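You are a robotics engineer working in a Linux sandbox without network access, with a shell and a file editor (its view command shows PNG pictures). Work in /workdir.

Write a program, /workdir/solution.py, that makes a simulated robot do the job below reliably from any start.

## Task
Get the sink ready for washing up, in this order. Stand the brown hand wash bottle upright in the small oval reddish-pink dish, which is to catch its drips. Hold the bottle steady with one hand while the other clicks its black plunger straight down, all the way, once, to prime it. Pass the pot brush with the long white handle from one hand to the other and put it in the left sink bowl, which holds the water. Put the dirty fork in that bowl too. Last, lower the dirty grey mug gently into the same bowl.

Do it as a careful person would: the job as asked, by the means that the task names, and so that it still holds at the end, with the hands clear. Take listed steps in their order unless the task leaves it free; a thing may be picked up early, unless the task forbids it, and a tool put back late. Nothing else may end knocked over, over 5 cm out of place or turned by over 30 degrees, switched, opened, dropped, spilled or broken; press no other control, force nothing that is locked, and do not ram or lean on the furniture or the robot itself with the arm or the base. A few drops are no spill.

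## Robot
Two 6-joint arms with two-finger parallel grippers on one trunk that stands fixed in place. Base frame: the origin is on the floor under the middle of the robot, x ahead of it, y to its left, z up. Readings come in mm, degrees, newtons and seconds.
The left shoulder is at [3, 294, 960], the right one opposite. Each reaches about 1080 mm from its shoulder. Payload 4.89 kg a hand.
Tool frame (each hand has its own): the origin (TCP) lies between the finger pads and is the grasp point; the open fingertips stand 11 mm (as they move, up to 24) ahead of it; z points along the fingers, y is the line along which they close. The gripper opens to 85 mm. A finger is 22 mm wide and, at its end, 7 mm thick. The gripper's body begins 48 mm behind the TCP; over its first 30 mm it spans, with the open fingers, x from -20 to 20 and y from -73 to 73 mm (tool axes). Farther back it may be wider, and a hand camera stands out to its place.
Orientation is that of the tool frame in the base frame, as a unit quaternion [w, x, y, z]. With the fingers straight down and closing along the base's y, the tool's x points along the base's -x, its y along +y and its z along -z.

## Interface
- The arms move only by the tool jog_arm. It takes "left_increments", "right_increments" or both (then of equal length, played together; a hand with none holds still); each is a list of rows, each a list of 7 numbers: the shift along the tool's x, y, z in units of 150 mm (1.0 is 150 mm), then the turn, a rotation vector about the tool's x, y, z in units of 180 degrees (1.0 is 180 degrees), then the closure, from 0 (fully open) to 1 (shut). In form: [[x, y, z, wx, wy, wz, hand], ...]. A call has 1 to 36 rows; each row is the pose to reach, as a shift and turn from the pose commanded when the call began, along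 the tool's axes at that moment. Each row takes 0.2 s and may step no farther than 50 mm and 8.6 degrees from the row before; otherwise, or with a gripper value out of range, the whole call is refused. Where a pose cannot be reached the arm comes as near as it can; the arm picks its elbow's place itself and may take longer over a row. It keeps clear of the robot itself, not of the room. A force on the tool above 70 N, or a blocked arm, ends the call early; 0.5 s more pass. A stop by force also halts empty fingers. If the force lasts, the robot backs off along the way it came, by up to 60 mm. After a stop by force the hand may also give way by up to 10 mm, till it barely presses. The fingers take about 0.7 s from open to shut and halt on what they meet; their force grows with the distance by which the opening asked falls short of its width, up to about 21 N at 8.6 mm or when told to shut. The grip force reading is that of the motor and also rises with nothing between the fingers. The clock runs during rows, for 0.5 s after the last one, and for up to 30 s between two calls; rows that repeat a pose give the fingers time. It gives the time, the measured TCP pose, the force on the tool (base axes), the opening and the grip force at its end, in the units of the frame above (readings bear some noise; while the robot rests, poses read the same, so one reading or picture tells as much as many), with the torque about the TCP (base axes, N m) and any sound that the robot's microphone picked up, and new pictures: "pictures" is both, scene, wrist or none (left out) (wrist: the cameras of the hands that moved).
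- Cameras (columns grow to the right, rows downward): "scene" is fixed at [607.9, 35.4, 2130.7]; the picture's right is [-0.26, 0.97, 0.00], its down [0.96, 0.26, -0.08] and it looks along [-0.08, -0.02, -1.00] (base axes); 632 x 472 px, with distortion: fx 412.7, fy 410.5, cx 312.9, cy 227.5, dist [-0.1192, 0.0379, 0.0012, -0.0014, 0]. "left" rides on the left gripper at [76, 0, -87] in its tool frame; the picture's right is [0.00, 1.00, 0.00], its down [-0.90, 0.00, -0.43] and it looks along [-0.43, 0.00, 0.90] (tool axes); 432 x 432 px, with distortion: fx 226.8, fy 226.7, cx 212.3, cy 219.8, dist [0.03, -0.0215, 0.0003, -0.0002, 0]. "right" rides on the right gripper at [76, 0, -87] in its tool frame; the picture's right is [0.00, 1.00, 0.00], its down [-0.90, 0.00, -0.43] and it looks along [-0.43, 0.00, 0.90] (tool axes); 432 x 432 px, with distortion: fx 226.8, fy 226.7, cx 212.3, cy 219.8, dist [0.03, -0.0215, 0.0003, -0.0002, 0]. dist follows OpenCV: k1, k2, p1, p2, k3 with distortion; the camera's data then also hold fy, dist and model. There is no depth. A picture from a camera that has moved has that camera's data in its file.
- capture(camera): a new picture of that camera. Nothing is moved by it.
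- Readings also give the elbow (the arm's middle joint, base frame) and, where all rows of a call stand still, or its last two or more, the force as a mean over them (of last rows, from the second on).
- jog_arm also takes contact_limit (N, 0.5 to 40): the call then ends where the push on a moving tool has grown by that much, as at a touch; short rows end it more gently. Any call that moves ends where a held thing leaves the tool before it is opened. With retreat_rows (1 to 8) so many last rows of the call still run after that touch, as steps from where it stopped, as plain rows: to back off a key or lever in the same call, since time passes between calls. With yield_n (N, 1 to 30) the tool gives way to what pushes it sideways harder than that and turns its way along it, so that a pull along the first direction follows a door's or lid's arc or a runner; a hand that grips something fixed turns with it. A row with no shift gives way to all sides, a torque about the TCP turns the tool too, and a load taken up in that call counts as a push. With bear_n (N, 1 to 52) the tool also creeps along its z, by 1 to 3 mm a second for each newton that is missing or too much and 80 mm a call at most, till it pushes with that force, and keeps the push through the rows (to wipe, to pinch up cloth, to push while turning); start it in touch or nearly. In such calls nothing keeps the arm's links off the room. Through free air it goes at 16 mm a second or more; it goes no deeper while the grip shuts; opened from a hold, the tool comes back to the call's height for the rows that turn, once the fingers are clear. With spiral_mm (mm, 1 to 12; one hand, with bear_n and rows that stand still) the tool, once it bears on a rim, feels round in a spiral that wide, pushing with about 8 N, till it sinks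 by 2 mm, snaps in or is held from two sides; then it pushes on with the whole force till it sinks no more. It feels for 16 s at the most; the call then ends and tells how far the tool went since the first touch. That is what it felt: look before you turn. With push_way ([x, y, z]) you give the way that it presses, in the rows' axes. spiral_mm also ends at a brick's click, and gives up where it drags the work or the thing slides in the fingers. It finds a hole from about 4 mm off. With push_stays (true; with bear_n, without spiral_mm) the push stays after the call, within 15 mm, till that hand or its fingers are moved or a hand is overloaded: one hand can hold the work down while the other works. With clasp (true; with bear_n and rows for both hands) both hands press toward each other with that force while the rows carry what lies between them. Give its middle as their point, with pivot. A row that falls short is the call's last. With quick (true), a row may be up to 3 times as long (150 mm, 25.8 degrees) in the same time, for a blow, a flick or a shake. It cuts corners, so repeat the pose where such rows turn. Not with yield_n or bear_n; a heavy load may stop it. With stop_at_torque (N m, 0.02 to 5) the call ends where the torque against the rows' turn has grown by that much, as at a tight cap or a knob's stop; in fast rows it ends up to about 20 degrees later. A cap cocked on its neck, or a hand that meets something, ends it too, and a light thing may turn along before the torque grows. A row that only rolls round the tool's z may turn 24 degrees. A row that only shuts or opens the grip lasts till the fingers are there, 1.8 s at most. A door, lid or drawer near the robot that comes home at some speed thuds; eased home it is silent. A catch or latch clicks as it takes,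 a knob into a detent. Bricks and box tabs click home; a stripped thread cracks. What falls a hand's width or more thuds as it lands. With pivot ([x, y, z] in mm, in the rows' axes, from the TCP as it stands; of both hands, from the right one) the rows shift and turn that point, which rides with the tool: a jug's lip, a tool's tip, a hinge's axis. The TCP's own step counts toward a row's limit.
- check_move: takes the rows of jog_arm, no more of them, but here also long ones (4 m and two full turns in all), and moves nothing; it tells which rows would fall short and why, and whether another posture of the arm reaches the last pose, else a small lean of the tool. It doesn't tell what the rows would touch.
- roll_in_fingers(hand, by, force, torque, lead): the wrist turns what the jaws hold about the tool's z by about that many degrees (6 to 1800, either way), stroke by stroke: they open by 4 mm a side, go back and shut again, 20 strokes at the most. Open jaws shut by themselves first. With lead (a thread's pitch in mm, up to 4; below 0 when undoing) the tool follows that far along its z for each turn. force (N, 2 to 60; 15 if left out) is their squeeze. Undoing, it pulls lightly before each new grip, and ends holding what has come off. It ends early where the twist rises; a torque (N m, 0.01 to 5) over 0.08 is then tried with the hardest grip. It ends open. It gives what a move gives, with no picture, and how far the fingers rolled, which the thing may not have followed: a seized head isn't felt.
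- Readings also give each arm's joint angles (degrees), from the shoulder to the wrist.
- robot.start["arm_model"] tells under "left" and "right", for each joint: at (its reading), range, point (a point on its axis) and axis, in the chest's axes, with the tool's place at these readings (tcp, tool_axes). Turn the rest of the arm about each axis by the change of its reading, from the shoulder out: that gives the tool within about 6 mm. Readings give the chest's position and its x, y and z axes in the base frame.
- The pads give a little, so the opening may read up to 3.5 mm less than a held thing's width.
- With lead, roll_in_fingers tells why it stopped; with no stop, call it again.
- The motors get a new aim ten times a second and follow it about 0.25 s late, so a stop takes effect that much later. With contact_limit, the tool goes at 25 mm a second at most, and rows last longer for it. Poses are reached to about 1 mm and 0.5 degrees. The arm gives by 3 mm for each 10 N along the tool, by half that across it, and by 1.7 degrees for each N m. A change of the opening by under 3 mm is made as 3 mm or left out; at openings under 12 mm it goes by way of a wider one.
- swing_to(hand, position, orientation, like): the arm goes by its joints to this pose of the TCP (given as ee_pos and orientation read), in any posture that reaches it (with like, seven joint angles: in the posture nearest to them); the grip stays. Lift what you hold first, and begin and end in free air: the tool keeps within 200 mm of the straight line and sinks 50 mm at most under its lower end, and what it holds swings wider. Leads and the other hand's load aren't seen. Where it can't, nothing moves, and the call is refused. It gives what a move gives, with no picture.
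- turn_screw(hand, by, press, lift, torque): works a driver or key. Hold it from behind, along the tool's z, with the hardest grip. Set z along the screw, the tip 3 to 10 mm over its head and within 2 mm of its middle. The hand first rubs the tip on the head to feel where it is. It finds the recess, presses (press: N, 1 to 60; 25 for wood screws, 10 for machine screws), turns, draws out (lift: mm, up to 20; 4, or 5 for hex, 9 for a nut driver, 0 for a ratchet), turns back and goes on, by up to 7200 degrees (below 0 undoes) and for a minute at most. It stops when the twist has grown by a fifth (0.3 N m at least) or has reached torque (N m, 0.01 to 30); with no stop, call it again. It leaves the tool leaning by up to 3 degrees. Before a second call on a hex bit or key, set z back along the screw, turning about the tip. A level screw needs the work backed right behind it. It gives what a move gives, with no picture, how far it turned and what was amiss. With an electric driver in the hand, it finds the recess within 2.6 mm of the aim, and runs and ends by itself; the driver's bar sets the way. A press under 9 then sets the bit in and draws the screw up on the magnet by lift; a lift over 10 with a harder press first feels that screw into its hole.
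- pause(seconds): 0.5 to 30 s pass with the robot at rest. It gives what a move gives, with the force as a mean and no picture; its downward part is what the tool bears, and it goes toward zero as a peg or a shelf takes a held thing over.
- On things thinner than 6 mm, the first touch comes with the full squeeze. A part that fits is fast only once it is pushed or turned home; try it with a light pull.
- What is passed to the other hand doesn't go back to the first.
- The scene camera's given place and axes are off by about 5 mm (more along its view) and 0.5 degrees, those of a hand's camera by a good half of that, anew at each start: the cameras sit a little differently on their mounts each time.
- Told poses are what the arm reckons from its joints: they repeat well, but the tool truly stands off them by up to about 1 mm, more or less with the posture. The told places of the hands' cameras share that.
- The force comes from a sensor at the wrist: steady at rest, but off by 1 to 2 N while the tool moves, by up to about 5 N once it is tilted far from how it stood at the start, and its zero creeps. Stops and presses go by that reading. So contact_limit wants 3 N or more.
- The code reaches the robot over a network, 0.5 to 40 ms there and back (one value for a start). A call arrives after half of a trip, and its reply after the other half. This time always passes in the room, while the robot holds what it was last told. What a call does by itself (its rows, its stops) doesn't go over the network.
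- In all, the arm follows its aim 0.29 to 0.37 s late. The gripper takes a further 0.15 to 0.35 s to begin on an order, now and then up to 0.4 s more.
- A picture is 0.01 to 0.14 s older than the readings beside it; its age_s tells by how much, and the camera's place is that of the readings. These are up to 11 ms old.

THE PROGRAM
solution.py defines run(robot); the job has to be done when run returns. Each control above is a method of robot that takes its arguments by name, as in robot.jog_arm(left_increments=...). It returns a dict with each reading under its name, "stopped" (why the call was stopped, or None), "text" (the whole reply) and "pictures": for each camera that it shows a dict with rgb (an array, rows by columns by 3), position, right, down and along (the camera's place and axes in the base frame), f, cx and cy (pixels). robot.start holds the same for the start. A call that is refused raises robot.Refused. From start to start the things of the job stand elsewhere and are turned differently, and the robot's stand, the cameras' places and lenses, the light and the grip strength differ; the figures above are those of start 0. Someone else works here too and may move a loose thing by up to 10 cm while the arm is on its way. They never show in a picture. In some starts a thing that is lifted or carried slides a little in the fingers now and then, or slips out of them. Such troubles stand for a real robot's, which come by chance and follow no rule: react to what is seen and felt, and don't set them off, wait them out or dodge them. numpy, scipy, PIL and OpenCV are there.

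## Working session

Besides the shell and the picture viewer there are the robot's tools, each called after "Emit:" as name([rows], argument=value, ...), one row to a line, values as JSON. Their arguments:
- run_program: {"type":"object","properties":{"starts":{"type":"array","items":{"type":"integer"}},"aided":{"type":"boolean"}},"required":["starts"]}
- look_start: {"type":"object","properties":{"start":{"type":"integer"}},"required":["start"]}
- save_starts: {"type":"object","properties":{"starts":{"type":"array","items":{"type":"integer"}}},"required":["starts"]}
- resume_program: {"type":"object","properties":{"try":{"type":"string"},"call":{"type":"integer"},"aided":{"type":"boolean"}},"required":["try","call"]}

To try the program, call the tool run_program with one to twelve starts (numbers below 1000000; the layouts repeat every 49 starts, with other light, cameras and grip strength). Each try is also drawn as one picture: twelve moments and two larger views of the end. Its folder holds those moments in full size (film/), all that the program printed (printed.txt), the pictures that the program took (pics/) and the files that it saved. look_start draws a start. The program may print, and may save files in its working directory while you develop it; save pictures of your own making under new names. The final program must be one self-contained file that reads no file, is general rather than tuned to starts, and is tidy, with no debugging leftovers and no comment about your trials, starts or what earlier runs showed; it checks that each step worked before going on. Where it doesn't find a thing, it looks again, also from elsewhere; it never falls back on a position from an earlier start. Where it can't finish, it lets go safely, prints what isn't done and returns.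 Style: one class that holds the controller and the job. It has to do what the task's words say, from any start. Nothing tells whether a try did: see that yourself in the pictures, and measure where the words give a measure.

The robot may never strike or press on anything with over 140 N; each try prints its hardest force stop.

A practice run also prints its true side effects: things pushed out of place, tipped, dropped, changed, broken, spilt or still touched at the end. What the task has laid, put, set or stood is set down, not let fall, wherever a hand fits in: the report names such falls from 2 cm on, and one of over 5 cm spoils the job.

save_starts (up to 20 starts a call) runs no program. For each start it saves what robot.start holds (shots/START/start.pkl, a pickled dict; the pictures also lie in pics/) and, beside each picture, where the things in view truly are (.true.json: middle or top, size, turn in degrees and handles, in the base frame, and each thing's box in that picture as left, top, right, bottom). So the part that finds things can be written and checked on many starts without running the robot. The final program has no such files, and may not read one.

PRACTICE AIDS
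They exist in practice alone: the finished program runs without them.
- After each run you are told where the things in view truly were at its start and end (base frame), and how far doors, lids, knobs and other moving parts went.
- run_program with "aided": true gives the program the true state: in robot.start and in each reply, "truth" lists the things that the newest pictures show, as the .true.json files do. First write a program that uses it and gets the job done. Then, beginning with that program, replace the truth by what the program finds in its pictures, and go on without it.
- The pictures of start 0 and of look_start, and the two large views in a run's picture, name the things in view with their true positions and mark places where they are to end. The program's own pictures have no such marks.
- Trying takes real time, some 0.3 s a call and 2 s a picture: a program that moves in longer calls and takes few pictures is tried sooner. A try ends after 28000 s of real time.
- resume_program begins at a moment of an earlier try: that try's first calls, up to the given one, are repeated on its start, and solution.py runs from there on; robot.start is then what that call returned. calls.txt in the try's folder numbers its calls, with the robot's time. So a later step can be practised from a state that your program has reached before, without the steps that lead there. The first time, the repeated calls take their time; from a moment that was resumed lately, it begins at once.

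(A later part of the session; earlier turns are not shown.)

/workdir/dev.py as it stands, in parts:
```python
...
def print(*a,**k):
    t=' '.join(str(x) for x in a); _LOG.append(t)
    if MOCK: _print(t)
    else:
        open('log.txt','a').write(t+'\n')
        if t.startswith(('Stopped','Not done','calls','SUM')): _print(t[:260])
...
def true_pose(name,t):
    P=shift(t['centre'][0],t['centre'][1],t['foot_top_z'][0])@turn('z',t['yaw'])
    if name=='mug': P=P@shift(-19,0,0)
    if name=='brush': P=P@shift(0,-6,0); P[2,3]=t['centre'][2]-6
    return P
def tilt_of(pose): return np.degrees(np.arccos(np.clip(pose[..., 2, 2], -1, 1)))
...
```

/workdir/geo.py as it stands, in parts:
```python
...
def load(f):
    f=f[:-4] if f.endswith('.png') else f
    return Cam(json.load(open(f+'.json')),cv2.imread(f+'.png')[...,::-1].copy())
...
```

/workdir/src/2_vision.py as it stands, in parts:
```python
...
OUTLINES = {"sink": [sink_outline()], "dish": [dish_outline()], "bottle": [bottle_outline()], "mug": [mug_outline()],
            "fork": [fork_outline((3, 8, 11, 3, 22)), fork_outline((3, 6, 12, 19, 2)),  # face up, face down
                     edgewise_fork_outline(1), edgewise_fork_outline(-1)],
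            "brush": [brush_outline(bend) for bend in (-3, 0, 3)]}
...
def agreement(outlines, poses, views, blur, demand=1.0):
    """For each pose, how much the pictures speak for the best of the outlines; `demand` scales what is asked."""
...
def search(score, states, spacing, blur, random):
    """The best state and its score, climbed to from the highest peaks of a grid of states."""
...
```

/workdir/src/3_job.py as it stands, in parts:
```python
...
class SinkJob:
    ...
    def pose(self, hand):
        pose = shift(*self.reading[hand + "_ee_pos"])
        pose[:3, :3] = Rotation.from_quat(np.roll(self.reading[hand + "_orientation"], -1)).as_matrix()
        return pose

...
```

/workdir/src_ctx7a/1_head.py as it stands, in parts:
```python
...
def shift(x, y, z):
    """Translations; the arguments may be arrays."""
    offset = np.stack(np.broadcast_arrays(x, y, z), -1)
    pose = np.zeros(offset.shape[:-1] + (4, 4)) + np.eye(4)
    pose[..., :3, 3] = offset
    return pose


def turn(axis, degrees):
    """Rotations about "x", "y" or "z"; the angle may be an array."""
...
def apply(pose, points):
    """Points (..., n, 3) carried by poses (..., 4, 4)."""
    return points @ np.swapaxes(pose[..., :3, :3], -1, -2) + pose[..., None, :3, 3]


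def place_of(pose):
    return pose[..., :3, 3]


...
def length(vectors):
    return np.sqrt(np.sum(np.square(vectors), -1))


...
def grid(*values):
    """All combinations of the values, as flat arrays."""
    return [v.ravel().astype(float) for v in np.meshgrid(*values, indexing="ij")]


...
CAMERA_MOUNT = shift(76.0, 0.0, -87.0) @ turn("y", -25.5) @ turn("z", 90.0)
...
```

Emit:
run_program(starts=[13,18,22,0,1,10,11,12,14,15], aided=true)

```text
start 13: the program ran to its end; ended at 114 s after 48 calls; force stops 0; side effects: none; picture: runs/032_start13/film.png
truly, at the start (base frame, mm): hand wash bottle middle [881.0, 92.0, 1007.0], turned 163.0 degrees; trinket dish middle [383.0, 202.0, 919.0], turned 76.0 degrees; black hand wash pump middle [882.0, 94.0, 1122.0], slid to -0.0 (shut 0.0, open 12.0); pot brush middle [639.0, -572.0, 770.0], turned 12.0 degrees; left sink bowl top [638.0, -95.0, 751.0], turned -90.0 degrees; dirty fork middle [360.0, -433.0, 922.0], turned -109.0 degrees; dirty mug middle [359.0, 431.0, 957.0], turned -112.0 degrees; cutlery holder middle [714.0, 205.0, 995.0], turned -90.0 degrees
truly, at the end (base frame, mm): hand wash bottle middle [385.0, 207.0, 1007.0], turned -98.0 degrees; trinket dish middle [383.0, 202.0, 919.0], turned 76.0 degrees; black hand wash pump middle [383.0, 207.0, 1122.0], slid to -0.0 (shut 0.0, open 12.0); pot brush middle [639.0, -572.0, 770.0], turned 12.0 degrees; left sink bowl top [638.0, -95.0, 751.0], turned -90.0 degrees; dirty fork middle [360.0, -433.0, 922.0], turned -109.0 degrees; dirty mug middle [359.0, 431.0, 957.0], turned -112.0 degrees; vinegar jug cap middle [526.0, -919.0, 1219.0], turned -89.0 degrees; big plastic cup middle [376.0, -928.0, 1052.0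], turned -45.0 degrees; big plastic cup middle [376.0, -928.0, 1032.0], turned -113.0 degrees; big plastic cup middle [376.0, -928.0, 1012.0], turned -90.0 degrees; cleaning vinegar jug middle [522.0, -941.0, 1067.0], turned -89.0 degrees; pull-down spray head middle [680.0, -453.0, 1108.0], slid to -0.0 (shut 0.0, open 60.0)
truly, parts that move: black hand wash pump slides from 0 (shut) to 12 (open) mm: -0 at the start, -0 to -0 on the way, -0 at the end; pull-down spray head slides from 0 (shut) to 60 (open) mm: -0 at the start, -0 to -0 on the way, -0 at the end; grey hand soap pump slides from 0 (shut) to 12 (open) mm: -0 at the start, -0 to -0 on the way, -0 at the end; tap spout turns from 0 (shut) to -75 (open) degrees: 0 at the start, 0 to 0 on the way, 0 at the end
RES held high by 0.0 w 26.4 hold z [-0.4 -0.9 -0.3] x [ 0.1  0.3 -0.9]
RES slide true [ 0.2 -0.6  0. ] 6 tilt 1 {'own': array([0.3, 8. ]), 'other': array([3.3, 5.5]), 'both': array([ 1.6, 10.8])} F [-0.5 -1.8 -1.2]
RES lowered True [ 2.6  5.7 -1.7] F [-0.6 -2.2  1.5]
RES stand True

start 18: the program ran to its end; ended at 110 s after 48 calls; force stops 0; side effects: none; picture: runs/032_start18/film.png
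truly, at the start (base frame, mm): hand wash bottle middle [905.0, 56.0, 1007.0], turned 107.0 degrees; trinket dish middle [424.0, 227.0, 919.0], turned 28.0 degrees; black hand wash pump middle [907.0, 57.0, 1122.0], slid to -0.0 (shut 0.0, open 12.0); pot brush middle [689.0, -622.0, 770.0], turned 12.0 degrees; left sink bowl top [688.0, -145.0, 751.0], turned -90.0 degrees; dirty fork middle [398.0, -282.0, 921.0], turned -78.0 degrees; dirty mug middle [465.0, 468.0, 957.0], turned -77.0 degrees
truly, at the end (base frame, mm): hand wash bottle middle [427.0, 228.0, 1007.0], turned 129.0 degrees; trinket dish middle [424.0, 227.0, 919.0], turned 28.0 degrees; black hand wash pump middle [429.0, 230.0, 1122.0], slid to -0.0 (shut 0.0, open 12.0); pot brush middle [689.0, -622.0, 770.0], turned 12.0 degrees; left sink bowl top [688.0, -145.0, 751.0], turned -90.0 degrees; dirty fork middle [398.0, -282.0, 921.0], turned -78.0 degrees; dirty mug middle [465.0, 468.0, 957.0], turned -77.0 degrees; vinegar jug cap middle [576.0, -969.0, 1219.0], turned -89.0 degrees; big plastic cup middle [426.0, -978.0, 1052.0], turned -45.0 degrees; big plastic cup middle [426.0, -978.0, 1032.0], turned -113.0 degrees; big plastic cup middle [426.0, -978.0, 1012.0], turned -90.0 degrees
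truly, parts that move: black hand wash pump slides from 0 (shut) to 12 (open) mm: -0 at the start, -0 to -0 on the way, -0 at the end; utensil drawer slides from 0 (shut) to 400 (open) mm: 0 at the start, 0 to 0 on the way, 0 at the end; grey hand soap pump slides from 0 (shut) to 12 (open) mm: -0 at the start, -0 to -0 on the way, -0 at the end; pull-down spray head slides from 0 (shut) to 60 (open) mm: -0 at the start, -0 to -0 on the way, -0 at the end; tap spout turns from 0 (shut) to -75 (open) degrees: 0 at the start, 0 to 0 on the way, 0 at the end
RES held high by 0.0 w 26.4 hold z [-0.5 -0.8 -0.3] x [ 0.2  0.3 -0.9]
RES slide true [0.8 1.1 0.5] -70 tilt 0 {'own': array([0.1, 4.6]), 'other': array([1.2, 1.7]), 'both': array([0.4, 6.3])} F [-0.8  1.1 -5.6]
RES lowered True [ 2.7  1.9 -0.8] F [-1.   1.3 -3.1]
RES stand True

start 22: the program ran to its end; ended at 104 s after 48 calls; force stops 0; side effects: none; picture: runs/032_start22/film.png
truly, at the start (base frame, mm): hand wash bottle middle [901.0, 83.0, 1007.0], turned 161.0 degrees; trinket dish middle [374.0, 193.0, 919.0], turned -58.0 degrees; black hand wash pump middle [902.0, 85.0, 1122.0], slid to -0.0 (shut 0.0, open 12.0); pot brush middle [639.0, -572.0, 770.0], turned 12.0 degrees; left sink bowl top [638.0, -95.0, 751.0], turned -90.0 degrees; dirty fork middle [345.0, -486.0, 921.0], turned -112.0 degrees; dirty mug middle [365.0, 597.0, 957.0], turned 10.0 degrees
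truly, at the end (base frame, mm): hand wash bottle middle [374.0, 199.0, 1007.0], turned 139.0 degrees; trinket dish middle [374.0, 193.0, 919.0], turned -58.0 degrees; black hand wash pump middle [376.0, 201.0, 1122.0], slid to -0.0 (shut 0.0, open 12.0); pot brush middle [639.0, -572.0, 770.0], turned 12.0 degrees; left sink bowl top [638.0, -95.0, 751.0], turned -90.0 degrees; dirty fork middle [345.0, -486.0, 921.0], turned -112.0 degrees; dirty mug middle [365.0, 597.0, 957.0], turned 10.0 degrees; vinegar jug cap middle [526.0, -919.0, 1219.0], turned -89.0 degrees; big plastic cup middle [376.0, -928.0, 1052.0], turned -45.0 degrees; big plastic cup middle [376.0, -928.0, 1032.0], turned -113.0 degrees; big plastic cup middle [376.0, -928.0, 1012.0], turned -90.0 degrees; cleaning vinegar jug middle [522.0, -941.0, 1067.0], turned -89.0 degrees; pull-down spray head middle [680.0, -453.0, 1108.0], slid to -0.0 (shut 0.0, open 60.0)
truly, parts that move: black hand wash pump slides from 0 (shut) to 12 (open) mm: -0 at the start, -0 to -0 on the way, -0 at the end; pull-down spray head slides from 0 (shut) to 60 (open) mm: -0 at the start, -0 to -0 on the way, -0 at the end; utensil drawer slides from 0 (shut) to 400 (open) mm: 0 at the start, 0 to 0 on the way, 0 at the end; grey hand soap pump slides from 0 (shut) to 12 (open) mm: -0 at the start, -0 to -0 on the way, -0 at the end; tap spout turns from 0 (shut) to -75 (open) degrees: 0 at the start, 0 to 0 on the way, 0 at the end
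RES held high by 42.0 w 24.4 hold z [-0.6 -0.8 -0.3] x [ 0.2  0.3 -0.9]
RES slide true [ -0.5  -0.9 -41.3] -10 tilt 0 {'own': array([42.3,  9. ]), 'other': array([43.5,  7.7]), 'both': array([42.9, 15.7])} F [-3.4 -0.1 -2.1]
RES lowered True [-0.5  4.7 -1.5] F [-2.2 -0.6 -0.4]
RES stand True

start 0: the program ran to its end; ended at 153 s after 55 calls; force stops 0; side effects: none; picture: runs/032_start0/film.png
truly, at the start (base frame, mm): hand wash bottle middle [883.0, 87.0, 1007.0], turned 45.0 degrees; trinket dish middle [349.0, 94.0, 919.0], turned -107.0 degrees; black hand wash pump middle [885.0, 85.0, 1122.0], slid to -0.0 (shut 0.0, open 12.0); pot brush middle [639.0, -572.0, 770.0], turned 12.0 degrees; left sink bowl top [638.0, -95.0, 751.0], turned -90.0 degrees; dirty fork middle [368.0, -297.0, 921.0], turned -84.0 degrees; dirty mug middle [369.0, 418.0, 957.0], turned 45.0 degrees
truly, at the end (base frame, mm): hand wash bottle middle [884.0, 86.0, 1007.0], turned 48.0 degrees; trinket dish middle [349.0, 94.0, 919.0], turned -107.0 degrees; black hand wash pump middle [886.0, 85.0, 1122.0], slid to -0.0 (shut 0.0, open 12.0); pot brush middle [639.0, -572.0, 770.0], turned 12.0 degrees; left sink bowl top [638.0, -95.0, 751.0], turned -90.0 degrees; dirty fork middle [368.0, -297.0, 921.0], turned -84.0 degrees; dirty mug middle [369.0, 418.0, 957.0], turned 45.0 degrees; big plastic cup middle [376.0, -928.0, 1052.0], turned -45.0 degrees; big plastic cup middle [376.0, -928.0, 1032.0], turned -113.0 degrees; big plastic cup middle [376.0, -928.0, 1012.0], turned -90.0 degrees; cleaning vinegar jug middle [522.0, -941.0, 1067.0], turned -89.0 degrees; pull-down spray head middle [680.0, -453.0, 1108.0], slid to -0.0 (shut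 0.0, open 60.0)
truly, parts that move: black hand wash pump slides from 0 (shut) to 12 (open) mm: -0 at the start, -0 to -0 on the way, -0 at the end; pull-down spray head slides from 0 (shut) to 60 (open) mm: -0 at the start, -0 to -0 on the way, -0 at the end; utensil drawer slides from 0 (shut) to 400 (open) mm: 0 at the start, 0 to 0 on the way, 0 at the end; grey hand soap pump slides from 0 (shut) to 12 (open) mm: -0 at the start, -0 to -0 on the way, -0 at the end; tap spout turns from 0 (shut) to -75 (open) degrees: 0 at the start, 0 to 0 on the way, 0 at the end
RES stand False
RES stand False
RES stand False

start 1: the program ran to its end; ended at 107 s after 48 calls; force stops 0; side effects: none; picture: runs/032_start1/film.png
truly, at the start (base frame, mm): hand wash bottle middle [1022.0, 382.0, 1007.0], turned 124.0 degrees; trinket dish middle [478.0, 496.0, 919.0], turned 108.0 degrees; black hand wash pump middle [1024.0, 383.0, 1122.0], slid to -0.0 (shut 0.0, open 12.0); pot brush middle [739.0, -272.0, 770.0], turned 12.0 degrees; left sink bowl top [738.0, 205.0, 751.0], turned -90.0 degrees; dirty fork middle [472.0, -209.0, 921.0], turned -91.0 degrees; dirty mug middle [526.0, 955.0, 957.0], turned 27.0 degrees
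truly, at the end (base frame, mm): hand wash bottle middle [482.0, 505.0, 1007.0], turned 136.0 degrees; trinket dish middle [479.0, 496.0, 919.0], turned 107.0 degrees; black hand wash pump middle [483.0, 507.0, 1122.0], slid to -0.0 (shut 0.0, open 12.0); pot brush middle [739.0, -272.0, 770.0], turned 12.0 degrees; left sink bowl top [738.0, 205.0, 751.0], turned -90.0 degrees; dirty fork middle [472.0, -209.0, 921.0], turned -91.0 degrees; dirty mug middle [526.0, 955.0, 957.0], turned 27.0 degrees; big plastic cup middle [476.0, -628.0, 1052.0], turned -45.0 degrees; big plastic cup middle [476.0, -628.0, 1032.0], turned -113.0 degrees; vinegar jug cap middle [626.0, -619.0, 1219.0], turned -89.0 degrees; big plastic cup middle [476.0, -628.0, 1012.0], turned -90.0 degrees; cleaning vinegar jug middle [622.0, -641.0, 1067.0], turned -89.0 degrees
truly, parts that move: black hand wash pump slides from 0 (shut) to 12 (open) mm: -0 at the start, -0 to 0.1 on the way, -0 at the end; grey hand soap pump slides from 0 (shut) to 12 (open) mm: -0 at the start, -0 to -0 on the way, -0 at the end; pull-down spray head slides from 0 (shut) to 60 (open) mm: -0 at the start, -0 to -0 on the way, -0 at the end
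RES held high by 0.0 w 26.4 hold z [-0.  -0.9 -0.3] x [ 0.   0.3 -0.9]
RES slide true [  2.6 -14.1 -31.5] -7 tilt 2 {'own': array([32.6,  6.2]), 'other': array([29.3,  4.4]), 'both': array([32.3,  7.9])} F [ 0.   1.8 -1.8]
RES lowered True [ 1.6 -0.2 -1.4] F [-0.5  1.4 -0.2]
RES stand True

start 10: the program ran to its end; ended at 117 s after 47 calls; force stops 0; side effects: none; picture: runs/032_start10/film.png
truly, at the start (base frame, mm): hand wash bottle middle [1018.0, -398.0, 1007.0], turned 11.0 degrees; trinket dish middle [519.0, -195.0, 919.0], turned -88.0 degrees; black hand wash pump middle [1018.0, -401.0, 1122.0], slid to -0.0 (shut 0.0, open 12.0); pot brush middle [739.0, -1072.0, 770.0], turned 12.0 degrees; left sink bowl top [738.0, -595.0, 751.0], turned -90.0 degrees; dirty fork middle [478.0, -791.0, 921.0], turned -91.0 degrees; dirty mug middle [479.0, 69.0, 957.0], turned 59.0 degrees
truly, at the end (base frame, mm): hand wash bottle middle [518.0, -193.0, 1007.0], turned 91.0 degrees; trinket dish middle [519.0, -195.0, 919.0], turned -88.0 degrees; black hand wash pump middle [521.0, -193.0, 1122.0], slid to -0.0 (shut 0.0, open 12.0); pot brush middle [739.0, -1072.0, 770.0], turned 12.0 degrees; left sink bowl top [738.0, -595.0, 751.0], turned -90.0 degrees; dirty fork middle [478.0, -791.0, 921.0], turned -91.0 degrees; dirty mug middle [479.0, 69.0, 957.0], turned 59.0 degrees
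truly, parts that move: black hand wash pump slides from 0 (shut) to 12 (open) mm: -0 at the start, -0 to -0 on the way, -0 at the end; utensil drawer slides from 0 (shut) to 400 (open) mm: 0 at the start, 0 to 0 on the way, 0 at the end; grey hand soap pump slides from 0 (shut) to 12 (open) mm: -0 at the start, -0 to -0 on the way, -0 at the end; tap spout turns from 0 (shut) to -75 (open) degrees: 0 at the start, 0 to 0 on the way, 0 at the end; pull-down spray head slides from 0 (shut) to 60 (open) mm: -0 at the start, -0 to -0 on the way, -0 at the end
RES held high by 0.0 w 26.4 hold z [ 0.8  0.5 -0.3] x [0.3 0.2 0.9]
RES slide true [-0.4  0.5  0.5] -4 tilt 0 {'own': array([1.8, 1.9]), 'other': array([1. , 5.8]), 'both': array([1.2, 8. ])} F [-0.6  3.  -4.6]
RES lowered True [-0.7  1.2 -1.6] F [-0.4  3.  -1.2]
RES stand True

start 11: the program ran to its end; ended at 103 s after 48 calls; force stops 0; side effects: none; picture: runs/032_start11/film.png
truly, at the start (base frame, mm): hand wash bottle middle [856.0, 150.0, 1007.0], turned -102.0 degrees; trinket dish middle [303.0, 324.0, 919.0], turned -94.0 degrees; black hand wash pump middle [854.0, 150.0, 1122.0], slid to -0.0 (shut 0.0, open 12.0); pot brush middle [589.0, -522.0, 770.0], turned 12.0 degrees; left sink bowl top [588.0, -45.0, 751.0], turned -90.0 degrees; dirty fork middle [277.0, -429.0, 921.0], turned 98.0 degrees; dirty mug middle [466.0, 662.0, 957.0], turned 60.0 degrees; tap spout middle [746.0, -298.0, 1314.0], turned to 0.0 degrees (shut 0.0, open -75.0)
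truly, at the end (base frame, mm): hand wash bottle middle [306.0, 325.0, 1007.0], turned -40.0 degrees; trinket dish middle [303.0, 324.0, 919.0], turned -94.0 degrees; black hand wash pump middle [304.0, 323.0, 1122.0], slid to -0.0 (shut 0.0, open 12.0); pot brush middle [589.0, -522.0, 770.0], turned 12.0 degrees; left sink bowl top [588.0, -45.0, 751.0], turned -90.0 degrees; dirty fork middle [277.0, -429.0, 921.0], turned 98.0 degrees; dirty mug middle [466.0, 662.0, 957.0], turned 60.0 degrees; pull-down spray head middle [630.0, -403.0, 1108.0], slid to -0.0 (shut 0.0, open 60.0); vinegar jug cap middle [476.0, -869.0, 1219.0], turned -89.0 degrees
truly, parts that move: black hand wash pump slides from 0 (shut) to 12 (open) mm: -0 at the start, -0 to -0 on the way, -0 at the end; tap spout turns from 0 (shut) to -75 (open) degrees: 0 at the start, 0 to 0 on the way, 0 at the end; pull-down spray head slides from 0 (shut) to 60 (open) mm: -0 at the start, -0 to -0 on the way, -0 at the end; utensil drawer slides from 0 (shut) to 400 (open) mm: 0 at the start, 0 to 0 on the way, 0 at the end; grey hand soap pump slides from 0 (shut) to 12 (open) mm: -0 at the start, -0 to -0 on the way, -0 at the end
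RES held high by 12.0 w 26.4 hold z [ 0.7  0.7 -0.3] x [-0.2 -0.2 -0.9]
RES slide true [ -1.3  -0.9 -12.2] -98 tilt 0 {'own': array([11.6,  6.3]), 'other': array([13.6,  5.6]), 'both': array([12.3, 10.8])} F [-3.4  2.3 -1.4]
RES lowered True [ 2.8  2.  -0.6] F [-3.1  2.2  2.9]
RES stand True

start 12: the program ran to its end; ended at 132 s after 54 calls; force stops 0; side effects: none; picture: runs/032_start12/film.png
truly, at the start (base frame, mm): hand wash bottle middle [847.0, -56.0, 1007.0], turned -108.0 degrees; trinket dish middle [319.0, 60.0, 919.0], turned -161.0 degrees; black hand wash pump middle [845.0, -55.0, 1122.0], slid to -0.0 (shut 0.0, open 12.0); pot brush middle [589.0, -722.0, 770.0], turned 12.0 degrees; left sink bowl top [588.0, -245.0, 751.0], turned -90.0 degrees; dirty fork middle [307.0, -307.0, 921.0], turned -70.0 degrees; dirty mug middle [352.0, 516.0, 957.0], turned 173.0 degrees
truly, at the end (base frame, mm): hand wash bottle middle [314.0, 63.0, 1007.0], turned -125.0 degrees; trinket dish middle [319.0, 60.0, 919.0], turned -161.0 degrees; black hand wash pump middle [312.0, 64.0, 1122.0], slid to -0.0 (shut 0.0, open 12.0); pot brush middle [589.0, -722.0, 770.0], turned 12.0 degrees; left sink bowl top [588.0, -245.0, 751.0], turned -90.0 degrees; dirty fork middle [307.0, -307.0, 921.0], turned -70.0 degrees; dirty mug middle [352.0, 516.0, 957.0], turned 173.0 degrees; pull-down spray head middle [630.0, -603.0, 1108.0], slid to -0.0 (shut 0.0, open 60.0); tap spout middle [746.0, -498.0, 1314.0], turned to 0.0 degrees (shut 0.0, open -75.0)
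truly, parts that move: black hand wash pump slides from 0 (shut) to 12 (open) mm: -0 at the start, -0 to -0 on the way, -0 at the end; pull-down spray head slides from 0 (shut) to 60 (open) mm: -0 at the start, -0 to -0 on the way, -0 at the end; tap spout turns from 0 (shut) to -75 (open) degrees: 0 at the start, 0 to 0 on the way, 0 at the end; utensil drawer slides from 0 (shut) to 400 (open) mm: 0 at the start, 0 to 0 on the way, 0 at the end; grey hand soap pump slides from 0 (shut) to 12 (open) mm: -0 at the start, -0 to -0 on the way, -0 at the end
RES held high by 0.0 w 26.4 hold z [ 0.9 -0.2 -0.3] x [-0.3  0.1 -0.9]
RES slide true [-3.6  1.  -6.3] -168 tilt 1 {'own': array([5.7, 6.8]), 'other': array([8.7, 1.1]), 'both': array([7.3, 8.4])} F [-3.1 -3.6 -1.6]
RES lowered True [-2.3  4.9 -1.1] F [-3.6 -3.5 -0.4]
RES stand True

start 14: the program ran to its end; ended at 117 s after 48 calls; force stops 0; side effects: none; picture: runs/032_start14/film.png
truly, at the start (base frame, mm): hand wash bottle middle [920.0, 109.0, 1007.0], turned 94.0 degrees; trinket dish middle [434.0, 374.0, 919.0], turned -110.0 degrees; black hand wash pump middle [923.0, 109.0, 1122.0], slid to -0.0 (shut 0.0, open 12.0); pot brush middle [689.0, -572.0, 770.0], turned 12.0 degrees; left sink bowl top [688.0, -95.0, 751.0], turned -90.0 degrees; dirty fork middle [404.0, -445.0, 921.0], turned 84.0 degrees; dirty mug middle [439.0, 635.0, 957.0], turned 66.0 degrees
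truly, at the end (base frame, mm): hand wash bottle middle [435.0, 366.0, 1007.0], turned 101.0 degrees; trinket dish middle [435.0, 373.0, 919.0], turned -110.0 degrees; black hand wash pump middle [437.0, 366.0, 1122.0], slid to -0.0 (shut 0.0, open 12.0); pot brush middle [689.0, -572.0, 770.0], turned 12.0 degrees; left sink bowl top [688.0, -95.0, 751.0], turned -90.0 degrees; dirty fork middle [404.0, -445.0, 921.0], turned 84.0 degrees; dirty mug middle [439.0, 635.0, 957.0], turned 66.0 degrees; vinegar jug cap middle [576.0, -919.0, 1219.0], turned -89.0 degrees; big plastic cup middle [426.0, -928.0, 1052.0], turned -45.0 degrees; big plastic cup middle [426.0, -928.0, 1032.0], turned -113.0 degrees; big plastic cup middle [426.0, -928.0, 1012.0], turned -90.0 degrees; cleaning vinegar jug middle [572.0, -941.0, 1067.0], turned -89.0 degrees
truly, parts that move: black hand wash pump slides from 0 (shut) to 12 (open) mm: -0 at the start, -0 to 0.1 on the way, -0 at the end; utensil drawer slides from 0 (shut) to 400 (open) mm: 0 at the start, 0 to 0 on the way, 0 at the end; grey hand soap pump slides from 0 (shut) to 12 (open) mm: -0 at the start, -0 to -0 on the way, -0 at the end; pull-down spray head slides from 0 (shut) to 60 (open) mm: -0 at the start, -0 to -0 on the way, -0 at the end; tap spout turns from 0 (shut) to -75 (open) degrees: 0 at the start, 0 to 0 on the way, 0 at the end
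RES held high by 38.0 w 24.8 hold z [-0.6  0.8 -0.3] x [ 0.2 -0.3 -0.9]
RES slide true [  5.4   3.7 -38.2] -175 tilt 3 {'own': array([36.3,  6.8]), 'other': array([40.5,  4.9]), 'both': array([38.5,  8.5])} F [-0.5  0.4 -2.7]
RES lowered True [-2.6  1.4 -1.2] F [-1.4  1.3  0.1]
RES stand True

start 15: the program ran to its end; ended at 112 s after 49 calls; force stops 0; side effects: none; picture: runs/032_start15/film.png
truly, at the start (base frame, mm): hand wash bottle middle [845.0, 91.0, 1007.0], turned -92.0 degrees; trinket dish middle [332.0, 310.0, 919.0], turned -98.0 degrees; black hand wash pump middle [842.0, 91.0, 1122.0], slid to -0.0 (shut 0.0, open 12.0); pot brush middle [589.0, -572.0, 770.0], turned 12.0 degrees; left sink bowl top [588.0, -95.0, 751.0], turned -90.0 degrees; dirty fork middle [328.0, -383.0, 921.0], turned 91.0 degrees; dirty mug middle [452.0, 629.0, 957.0], turned -64.0 degrees; baking pan middle [772.0, 295.0, 1120.0], turned -90.0 degrees; cutlery holder middle [664.0, 205.0, 995.0], turned -90.0 degrees
truly, at the end (base frame, mm): hand wash bottle middle [330.0, 300.0, 1007.0], turned -63.0 degrees; trinket dish middle [332.0, 310.0, 919.0], turned -98.0 degrees; black hand wash pump middle [327.0, 299.0, 1122.0], slid to -0.0 (shut 0.0, open 12.0); pot brush middle [589.0, -572.0, 770.0], turned 12.0 degrees; left sink bowl top [588.0, -95.0, 751.0], turned -90.0 degrees; dirty fork middle [328.0, -383.0, 921.0], turned 91.0 degrees; dirty mug middle [452.0, 629.0, 957.0], turned -64.0 degrees; pull-down spray head middle [630.0, -453.0, 1108.0], slid to -0.0 (shut 0.0, open 60.0); tap spout middle [746.0, -348.0, 1314.0], turned to 0.0 degrees (shut 0.0, open -75.0)
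truly, parts that move: black hand wash pump slides from 0 (shut) to 12 (open) mm: -0 at the start, -0 to 0.2 on the way, -0 at the end; pull-down spray head slides from 0 (shut) to 60 (open) mm: -0 at the start, -0 to -0 on the way, -0 at the end; tap spout turns from 0 (shut) to -75 (open) degrees: 0 at the start, 0 to 0 on the way, 0 at the end; utensil drawer slides from 0 (shut) to 400 (open) mm: 0 at the start, 0 to 0 on the way, 0 at the end; grey hand soap pump slides from 0 (shut) to 12 (open) mm: -0 at the start, -0 to -0 on the way, -0 at the end
RES held high by 38.0 w 26.9 hold z [-0.4  0.9 -0.3] x [ 0.1 -0.3 -0.9]
RES slide true [  1.6  -3.2 -38. ] 2 tilt 1 {'own': array([37. ,  7.2]), 'other': array([41.7,  8.4]), 'both': array([38. , 13.1])} F [ 0.8 -1.9 -1.7]
RES lowered True [-1.3 -6.8  0.2] F [ 0.8 -2.2  1.6]
RES stand True
```

```bash
cd /workdir && grep -E "set_fingers<pinch" runs/032_start0/log.txt | cut -c1-170; cat > vsl.py <<'EOF'
import glob,pickle,sys
exec(open('src/1_head.py').read()+open('src/2_vision.py').read()+open('src/3_job.py').read()+open('dev.py').read())
MOCK=True
R=np.random.default_rng(0)
def loc(views,pose,sx):
    def score(states,blur):
        x,y,drop,twist=states.T
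        v=agreement(OUTLINES['bottle'],pose@shift(x,y,-drop)@turn('z',twist),views,blur)
        return v-(x/sx)**2-(y/sx)**2-(twist/20)**2
    o=(-12,-6,0,6,12)
    st=np.transpose(grid(o,o,np.arange(-6,60,3),0))
    return search(score,st,(6,6,3,10),3.0,R)
for f in sorted(glob.glob(f'runs/{sys.argv[1]}_*/slide_*.pkl')):
    D=pickle.load(open(f,'rb')); E=place_of(np.linalg.inv(D['P'])@true_pose('bottle',D['t']))
    out=f"{f[9:17]} true {E} t{D['t']['tilt']}"
    for V in (list(D['V'].values()),[D['V'][D['hand']]]):
      for sx in (8,15):
        s,v=loc(V,D['P'],sx); out+=f" | {s[:3]*(1,1,-1)-E} {v:.1f}"
    print(out)
EOF
python3 vsl.py 032
```

```text
start1/s true [  2.6 -14.1 -31.5] t2 | [-1.9  0.2 -0.5] 17.1 | [-1.7 -0.3 -0.7] 18.9 | [-2.   3.9 -0.9] 7.5 | [-1.8  1.3 -1. ] 9.0
start10/ true [-0.4  0.5  0.5] t0 | [ 0.8  0.7 -1.6] 8.4 | [ 0.9  0.7 -1.6] 8.0 | [ 2.5  3.  -3.7] 3.5 | [ 3.5  3.5 -5. ] 3.8
start11/ true [ -1.3  -0.9 -12.2] t0 | [ 0.7 -1.1  0. ] 10.7 | [ 0.7 -1.  -0.1] 10.6 | [-0.2 -1.6 -0.5] 6.3 | [ 0.8 -0.9  0.2] 6.5
start12/ true [-3.6  1.  -6.3] t1 | [-1.6 -0.1 -1.1] 8.5 | [-1.4 -0.1 -1.2] 8.8 | [ 0.8 -0.6  0.5] 7.1 | [-2.2  0.5 -1.2] 7.4
start13/ true [ 0.2 -0.6  0. ] t1 | [ 1.7  3.2 -2.1] 11.8 | [ 1.7  3.1 -2.1] 11.6 | [ 0.5  0.7 -0.3] 8.2 | [ 0.5  0.6 -0.2] 8.1
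start14/ true [  5.4   3.7 -38.2] t3 | [-3.2  0.3 -0.4] 9.3 | [-3.4  0.2 -0.6] 9.6 | [-3.7  0.9  1.6] 7.5 | [-6.   3.1  1.6] 8.1
start15/ true [  1.6  -3.2 -38. ] t1 | [-1.9  5.1  0.5] 14.2 | [-2.2  5.2  0.5] 13.5 | [-1.8  4.2  1. ] 7.3 | [-2.2  4.8  1.4] 7.2
start18/ true [0.8 1.1 0.5] t0 | [-0.3  0.4 -1. ] 5.8 | [-0.5  0.1 -0.9] 6.0 | [-1.  -0.6 -0.5] 4.9 | [ 2.4  4.8 -1.8] 5.3
start22/ true [ -0.5  -0.9 -41.3] t0 | [-0.4 -0.  -1.6] 15.4 | [-0.4  0.1 -1.7] 15.5 | [-1.1 -1.  -1.4] 8.9 | [-1.5 -1.6 -1.6] 9.0
```

```bash
cd /workdir && grep -vE "^   (sink)" runs/032_start0/log.txt | sed -n 20,44p | cut -c1-210
```

```text
#22 spot bottle right ok match 13.6 0.4s K[245.2 182.4  44.9] moved 0.9 0 err [ 1.5 -0.4  0. ] -0 tilt 0
#23 t62.7 R play<follow<line<feel n13 {'contact_limit': 6} p[ 849.5   61.4 1137.8] F[-2.7  3.7 -0.7] M[-0.19, -0.24, -0.64] w43.5 g0.0  
#24 spot bottle right ok match 12.0 0.5s K[245.4 181.9  44.9] moved 0.5 0 err [ 1.2 -0.9  0. ] -0 tilt 0
#25 t66.1 R play<follow<line<feel n11 {'contact_limit': 6} p[ 879.1   82.7 1124.8] F[-2.9  2.8 -0.3] M[-0.16, -0.22, -0.59] w43.5 g0.1  
SUM #26 spot bottle right ok match 10.8 0.5s K[256.6 193.3  53.3] moved 16.0 8 err [ 9.4 -0.3  0. ] 7 tilt 5
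#27 t69.1 R play<follow<line<back_off n9  p[ 815.6   34.2 1153.9] F[-2.   3.2 -0.8] M[-0.14, -0.21, -0.54] w43.5 g0.0  
RES stand False
#28 t75.1 R play<travel<<genexpr><park n25  p[ 326.5 -637.2 1283.3] F[0.  0.4 0.2] M[-0.05, -0.02, 0.0] w43.5 g0.0  
   off by 5.6 mm 0.4 deg q [-62.2 -19.3  84.6  65.5  89.9 -62. ] want [-61.8 -18.7  84.7  66.   90.  -61.8]
#29 t79.7 L play<travel<<genexpr><look_at n19  p[ 378.9  141.4 1117.8] F[-0.2 -0.1  0.5] M[0.02, 0.02, 0.0] w85.3 g0.0  
#30 spot dish left ok match 15.8 0.3s K[-287.   187.5   70.7] moved 0.5 0 err [-2.   2.6  0. ] 177 tilt 0
#31 t83.3 L play<travel<<genexpr><look_at n13  p[ 771.8   54.6 1201.9] F[0.1 0.7 0.2] M[-0.05, 0.0, -0.04] w85.3 g0.0  
#32 spot bottle left ok match 14.2 0.4s K[247.3 182.4  45.8] moved 14.3 7 err [ 2.9 -1.9  0. ] -0 tilt 0
   grip bottle right gaps 82 23 20 z[ 73.9  58.  -34.2] x[-26.9 -21.1 -94. ] q[ 19.   50.6  62.5 182.   72.1  -6.7] 0.2s
#33 t89.2 L play<travel<<genexpr><park n23  p[ 329.5  639.5 1284.2] F[0.2 0.1 0. ] M[-0.01, 0.04, 0.0] w85.3 g0.0  
   off by 4.3 mm 0.4 deg q [-61.7 -18.7  84.1  65.7  90.2 -61.5] want [-61.8 -18.7  84.7  66.   90.  -61.8]
#34 t95.8 R play<travel<grasp<grasp n26  p[ 817.5   34.  1152.4] F[-2.4  2.9 -0.2] M[-0.18, -0.19, -0.53] w43.5 g0.1  
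#35 spot bottle right ok match 13.2 0.4s K[246.3 183.1  45.8] moved 1.3 0 err [ 2.7 -0.7  0. ] -0 tilt 0
#36 t99.5 R play<follow<line<feel n13 {'contact_limit': 6} p[ 851.1   61.2 1137.7] F[-1.2  3.  -0.6] M[-0.16, -0.18, -0.45] w43.5 g0.0  
#37 spot bottle right ok match 12.8 0.4s K[244.7 181.4  45.8] moved 2.3 0 err [ 0.4 -0.8  0. ] -0 tilt 0
#38 t102.8 R play<follow<line<feel n11 {'contact_limit': 6} p[ 878.1   82.  1124.9] F[-2.3  3.  -1.3] M[-0.1, -0.29, -0.55] w43.5 g0.1  
SUM #39 spot bottle right ok match 10.2 0.3s K[255.9 192.1  54.1] moved 15.4 8 err [ 8.7 -1.5  0. ] 7 tilt 4
#40 t105.5 R play<follow<line<back_off n8  p[ 817.2   34.4 1152.9] F[-1.8  3.3 -1. ] M[-0.13, -0.22, -0.54] w43.5 g0.1  
RES stand False
#41 t110.5 R play<travel<<genexpr><park n20  p[ 703.7 -302.1 1671.5] F[-1.6  3.  -1.4] M[0.03, -0.19, -0.48] w43.5 g0.0  
```

```bash
cd /workdir && grep -h "RES held\|feel\|pinch" runs/032_start1/log.txt | head -3 | cut -c1-150; cat > vsl.py <<'EOF'
import glob,pickle,sys,time
exec(open('src/1_head.py').read()+open('src/2_vision.py').read()+open('src/3_job.py').read()+open('dev.py').read())
MOCK=True
R=np.random.default_rng(0)
def locate_held(name, views, tool, in_tool, random, prior):
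    def moved(states):
        return shift(*states.T[:3]) @ turn("y", states[:, 3]) @ in_tool
    def score(states, blur):
        return agreement(OUTLINES[name], tool @ moved(states), views, blur) - length(states / prior)
    offsets = np.arange(-48, 49, 4)
    state, value = search(score, np.transpose(grid(offsets, 0, offsets, (-8, 0, 8))), (4, 2, 4, 4), 3.0, random)
    return moved(state[None])[0], value, state
for f in sorted(glob.glob(f'runs/{sys.argv[1]}_*/slide_*.pkl')):
    D=pickle.load(open(f,'rb')); T=true_pose('bottle',D['t'])
    tool=D['V'][D['hand']]['camera']@np.linalg.inv(CAMERA_MOUNT); in_tool=np.linalg.inv(tool)@D['P']
    mid=np.array([[0,0,93.]]); out=f"{f[9:17]} true(tool) {tool[:3,:3].T@(place_of(T)-place_of(D['P']))} t{D['t']['tilt']}"
    for V in (list(D['V'].values()),[D['V'][D['hand']]]):
      for pr in ((25,2,25,3),):
        t=time.time(); I,v,s=locate_held('bottle',V,tool,in_tool,R,pr); P=tool@I; out+=f" | s{s} err {apply(P,mid)[0]-apply(T,mid)[0]} t{tilt_of(P):.1f} m{v:.1f} {time.time()-t:.1f}s"
    print(out)
EOF
python3 vsl.py 032
```

```text
#22 t58.0 L play<follow<line<feel n14 {'contact_limit': 6} p[ 988.8  353.1 1100.2] F[-0.7  1.4  0.3] M[-0.12, 0.03, -0.15] w44.4 g0.0  
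#24 t61.5 L play<follow<line<feel n11 {'contact_limit': 6} p[1014.4  374.4 1087.1] F[-2.1  1.9  1. ] M[-0.15, 0.09, -0.11] w44.0 g0.1 stopped in row 1
#27 t64.7 L play<set_fingers<pinch<grasp n2  p[1013.3  373.7 1087.9] F[-0.5  2.1  0.3] M[-0.06, 0.1, -0.17] w26.4 g32.0  
start1/s true(tool) [24.8  2.6 24. ] t2 | s[25.3  0.6 24.1  0. ] err [ 1.5 -1.7 -0.6] t0.2 m18.0 0.2s | s[26.7  0.6 20.4  3. ] err [-3.4 -8.3 -1.1] t2.8 m8.5 0.1s
start10/ true(tool) [ 0.4 -0.7 -0.3] t0 | s[-0.7 -0.3  1.5 -1.5] err [ 0.9 -0.6 -1.8] t1.4 m7.7 0.2s | s[ 3.  -0.5 -2.   0.7] err [0.2 0.1 3. ] t0.8 m1.4 0.1s
start11/ true(tool) [12.   0.3  2.6] t0 | s[12.3 -0.9  1.9 -0.5] err [1.1 0.8 0. ] t0.2 m11.0 0.2s | s[12.3 -0.9  1.9 -2.2] err [0.5 3.1 0.2] t1.9 m5.7 0.1s
start12/ true(tool) [ 7.2 -0.  -1.4] t1 | s[ 8.  -0.3 -1.9  0.7] err [-1.1 -0.5 -0.8] t1.1 m9.8 0.2s | s[ 8.6 -0.1 -2.8  0.8] err [-2.3 -0.9 -1. ] t1.2 m7.0 0.1s
start13/ true(tool) [-0.2  0.4  0.4] t1 | s[ 2.9  0.8 -2.2  0.2] err [ 2.3 -2.6 -2. ] t0.5 m10.5 0.2s | s[ 0.5  0.5 -0.6 -0.1] err [ 0.2 -0.6 -0.3] t0.2 m7.1 0.1s
start14/ true(tool) [36.1 -6.1 12.8] t3 | s[34.2 -3.1 16.8  1.9] err [-0.9  3.2  0.1] t2.0 m10.8 0.2s | s[32.3 -2.7 18.4 -5. ] err [ 7.5 11.9  2.6] t5.0 m5.4 0.1s
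start15/ true(tool) [36.9 -0.3  9.7] t1 | s[34.6  0.2 15.9  2.7] err [1.1 2.  0.1] t2.4 m14.2 0.2s | s[33.8 -0.3 13.4 -1.3] err [4.  4.4 1.7] t1.7 m4.7 0.1s
start18/ true(tool) [-0.   0.2 -1.4] t0 | s[ 3.3 -0.2 -5.1 -2.1] err [ 0.  -1.7 -1.5] t2.0 m6.9 0.2s | s[ 6.9 -0.3 -9.8 -0.7] err [-1.1 -9.  -3.5] t0.6 m4.8 0.1s
start22/ true(tool) [38.4  0.  15.3] t0 | s[39.2 -0.4 17.1  1.2] err [-0.2 -0.2 -1.5] t1.2 m13.3 0.2s | s[39.4 -0.3 16.4 -1.6] err [ 2.9  1.1 -1.1] t1.7 m7.5 0.1s
```

```bash
cd /workdir && cat > solution.py <<'EOF'
import numpy as np
from scipy.spatial.transform import Rotation
def run(robot):
    s = robot.capture(camera="left")
    t = s["truth"]; t = {x["name"]: x for x in (t["things"] if isinstance(t, dict) else t)}
    R = Rotation.from_quat(np.roll(s["right_orientation"], -1)).as_matrix(); p = np.array(s["right_ee_pos"])
    a, b = np.array(t["hand wash bottle"]["centre"]), np.array(t["black hand wash pump"]["centre"])
    yaw = np.radians(t["black hand wash pump"]["yaw"])
    print("w", s["right_width"], "tilt", t["hand wash bottle"]["tilt"], "middle", (R.T @ (a - p)).round(1), "pump", (R.T @ (b - p)).round(1), "up", R[2].round(2), "dz", (a - p)[2])
EOF
```

```text
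(no output)
```

Emit:
resume_program(try="030_start120", call=32, aided=true)

```text
start 120: the program crashed; ended at 88 s after 1 calls; force stops 0; side effects: amber pump is still touched; picture: runs/033_start120/film.png
truly, at the start (base frame, mm): hand wash bottle middle [901.0, 83.0, 1007.0], turned 161.0 degrees; trinket dish middle [374.0, 193.0, 919.0], turned -58.0 degrees; black hand wash pump middle [902.0, 85.0, 1122.0], slid to -0.0 (shut 0.0, open 12.0); pot brush middle [639.0, -572.0, 770.0], turned 12.0 degrees; left sink bowl top [638.0, -95.0, 751.0], turned -90.0 degrees; dirty fork middle [345.0, -486.0, 921.0], turned -112.0 degrees; dirty mug middle [365.0, 597.0, 957.0], turned 10.0 degrees
truly, at the end (base frame, mm): hand wash bottle middle [364.0, 200.0, 1019.0], turned -82.0 degrees; trinket dish middle [374.0, 193.0, 919.0], turned -58.0 degrees; black hand wash pump middle [363.0, 200.0, 1133.0], slid to -0.0 (shut 0.0, open 12.0); pot brush middle [639.0, -572.0, 770.0], turned 12.0 degrees; dirty fork middle [345.0, -486.0, 921.0], turned -112.0 degrees; dirty mug middle [365.0, 597.0, 957.0], turned 10.0 degrees; dish rack middle [705.0, 326.0, 1012.0], turned -90.0 degrees; cutlery holder middle [714.0, 205.0, 995.0], turned -90.0 degrees; dish rack drip tray middle [705.0, 326.0, 918.0], turned -90.0 degrees; baking pan middle [822.0, 295.0, 1120.0], turned -90.0 degrees
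truly, parts that move: black hand wash pump slides from 0 (shut) to 12 (open) mm: -0 at the start, -0 to -0 on the way, -0 at the end; pull-down spray head slides from 0 (shut) to 60 (open) mm: -0 at the start, -0 to -0 on the way, -0 at the end; utensil drawer slides from 0 (shut) to 400 (open) mm: 0 at the start, 0 to 0 on the way, 0 at the end; grey hand soap pump slides from 0 (shut) to 12 (open) mm: -0 at the start, -0 to -0 on the way, -0 at the end; tap spout turns from 0 (shut) to -75 (open) degrees: 0 at the start, 0 to 0 on the way, 0 at the end
Traceback (most recent call last):
  File "solution.py", line 6, in run
    R = Rotation.from_quat(np.roll(s["right_orientation"], -1)).as_matrix(); p = np.array(s["right_ee_pos"])
                                   ~^^^^^^^^^^^^^^^^^^^^^
KeyError: 'right_orientation'
```

Emit:
resume_program(try="030_start116", call=31, aided=true)

```text
start 116: the program crashed; ended at 83 s after 1 calls; force stops 0; side effects: amber soap is still touched; picture: runs/034_start116/film.png
truly, at the start (base frame, mm): hand wash bottle middle [905.0, 56.0, 1007.0], turned 107.0 degrees; trinket dish middle [424.0, 227.0, 919.0], turned 28.0 degrees; black hand wash pump middle [907.0, 57.0, 1122.0], slid to -0.0 (shut 0.0, open 12.0); pot brush middle [689.0, -622.0, 770.0], turned 12.0 degrees; left sink bowl top [688.0, -145.0, 751.0], turned -90.0 degrees; dirty fork middle [398.0, -282.0, 921.0], turned -78.0 degrees; dirty mug middle [465.0, 468.0, 957.0], turned -77.0 degrees
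truly, at the end (base frame, mm): hand wash bottle middle [428.0, 233.0, 1025.0], turned 131.0 degrees; trinket dish middle [424.0, 227.0, 919.0], turned 28.0 degrees; black hand wash pump middle [430.0, 231.0, 1140.0], slid to -0.0 (shut 0.0, open 12.0); pot brush middle [689.0, -622.0, 770.0], turned 12.0 degrees; left sink bowl top [688.0, -145.0, 751.0], turned -90.0 degrees; dirty fork middle [398.0, -282.0, 921.0], turned -78.0 degrees; dirty mug middle [465.0, 468.0, 957.0], turned -77.0 degrees; dish rack middle [755.0, 276.0, 1012.0], turned -90.0 degrees; cutlery holder middle [764.0, 155.0, 995.0], turned -90.0 degrees; dish rack drip tray middle [755.0, 276.0, 918.0], turned -90.0 degrees; baking pan middle [872.0, 245.0, 1120.0], turned -90.0 degrees
truly, parts that move: black hand wash pump slides from 0 (shut) to 12 (open) mm: -0 at the start, -0 to -0 on the way, -0 at the end; utensil drawer slides from 0 (shut) to 400 (open) mm: 0 at the start, 0 to 0 on the way, 0 at the end; grey hand soap pump slides from 0 (shut) to 12 (open) mm: -0 at the start, -0 to -0 on the way, -0 at the end; pull-down spray head slides from 0 (shut) to 60 (open) mm: -0 at the start, -0 to -0 on the way, -0 at the end; tap spout turns from 0 (shut) to -75 (open) degrees: 0 at the start, 0 to 0 on the way, 0 at the end
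Traceback (most recent call last):
  File "solution.py", line 6, in run
    R = Rotation.from_quat(np.roll(s["right_orientation"], -1)).as_matrix(); p = np.array(s["right_ee_pos"])
                                   ~^^^^^^^^^^^^^^^^^^^^^
KeyError: 'right_orientation'
```

Emit:
resume_program(try="030_start111", call=31, aided=true)

```text
start 111: the program crashed; ended at 83 s after 1 calls; force stops 0; side effects: amber soap is still touched; picture: runs/035_start111/film.png
truly, at the start (base frame, mm): hand wash bottle middle [881.0, 92.0, 1007.0], turned 163.0 degrees; trinket dish middle [383.0, 202.0, 919.0], turned 76.0 degrees; black hand wash pump middle [882.0, 94.0, 1122.0], slid to -0.0 (shut 0.0, open 12.0); pot brush middle [639.0, -572.0, 770.0], turned 12.0 degrees; left sink bowl top [638.0, -95.0, 751.0], turned -90.0 degrees; dirty fork middle [360.0, -433.0, 922.0], turned -109.0 degrees; dirty mug middle [359.0, 431.0, 957.0], turned -112.0 degrees; cutlery holder middle [714.0, 205.0, 995.0], turned -90.0 degrees
truly, at the end (base frame, mm): hand wash bottle middle [387.0, 202.0, 1044.0], turned -97.0 degrees; trinket dish middle [383.0, 202.0, 919.0], turned 76.0 degrees; black hand wash pump middle [385.0, 203.0, 1159.0], slid to -0.0 (shut 0.0, open 12.0); pot brush middle [639.0, -572.0, 770.0], turned 12.0 degrees; left sink bowl top [638.0, -95.0, 751.0], turned -90.0 degrees; dirty fork middle [360.0, -433.0, 922.0], turned -109.0 degrees; dirty mug middle [359.0, 431.0, 957.0], turned -112.0 degrees; cutlery holder middle [714.0, 205.0, 995.0], turned -90.0 degrees; dish rack middle [705.0, 326.0, 1012.0], turned -90.0 degrees; dish rack drip tray middle [705.0, 326.0, 918.0], turned -90.0 degrees; baking pan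 middle [822.0, 295.0, 1120.0], turned -90.0 degrees
truly, parts that move: black hand wash pump slides from 0 (shut) to 12 (open) mm: -0 at the start, -0 to -0 on the way, -0 at the end; pull-down spray head slides from 0 (shut) to 60 (open) mm: -0 at the start, -0 to -0 on the way, -0 at the end; utensil drawer slides from 0 (shut) to 400 (open) mm: 0 at the start, 0 to 0 on the way, 0 at the end; grey hand soap pump slides from 0 (shut) to 12 (open) mm: -0 at the start, -0 to -0 on the way, -0 at the end; tap spout turns from 0 (shut) to -75 (open) degrees: 0 at the start, 0 to 0 on the way, 0 at the end
Traceback (most recent call last):
  File "solution.py", line 6, in run
    R = Rotation.from_quat(np.roll(s["right_orientation"], -1)).as_matrix(); p = np.array(s["right_ee_pos"])
                                   ~^^^^^^^^^^^^^^^^^^^^^
KeyError: 'right_orientation'
```

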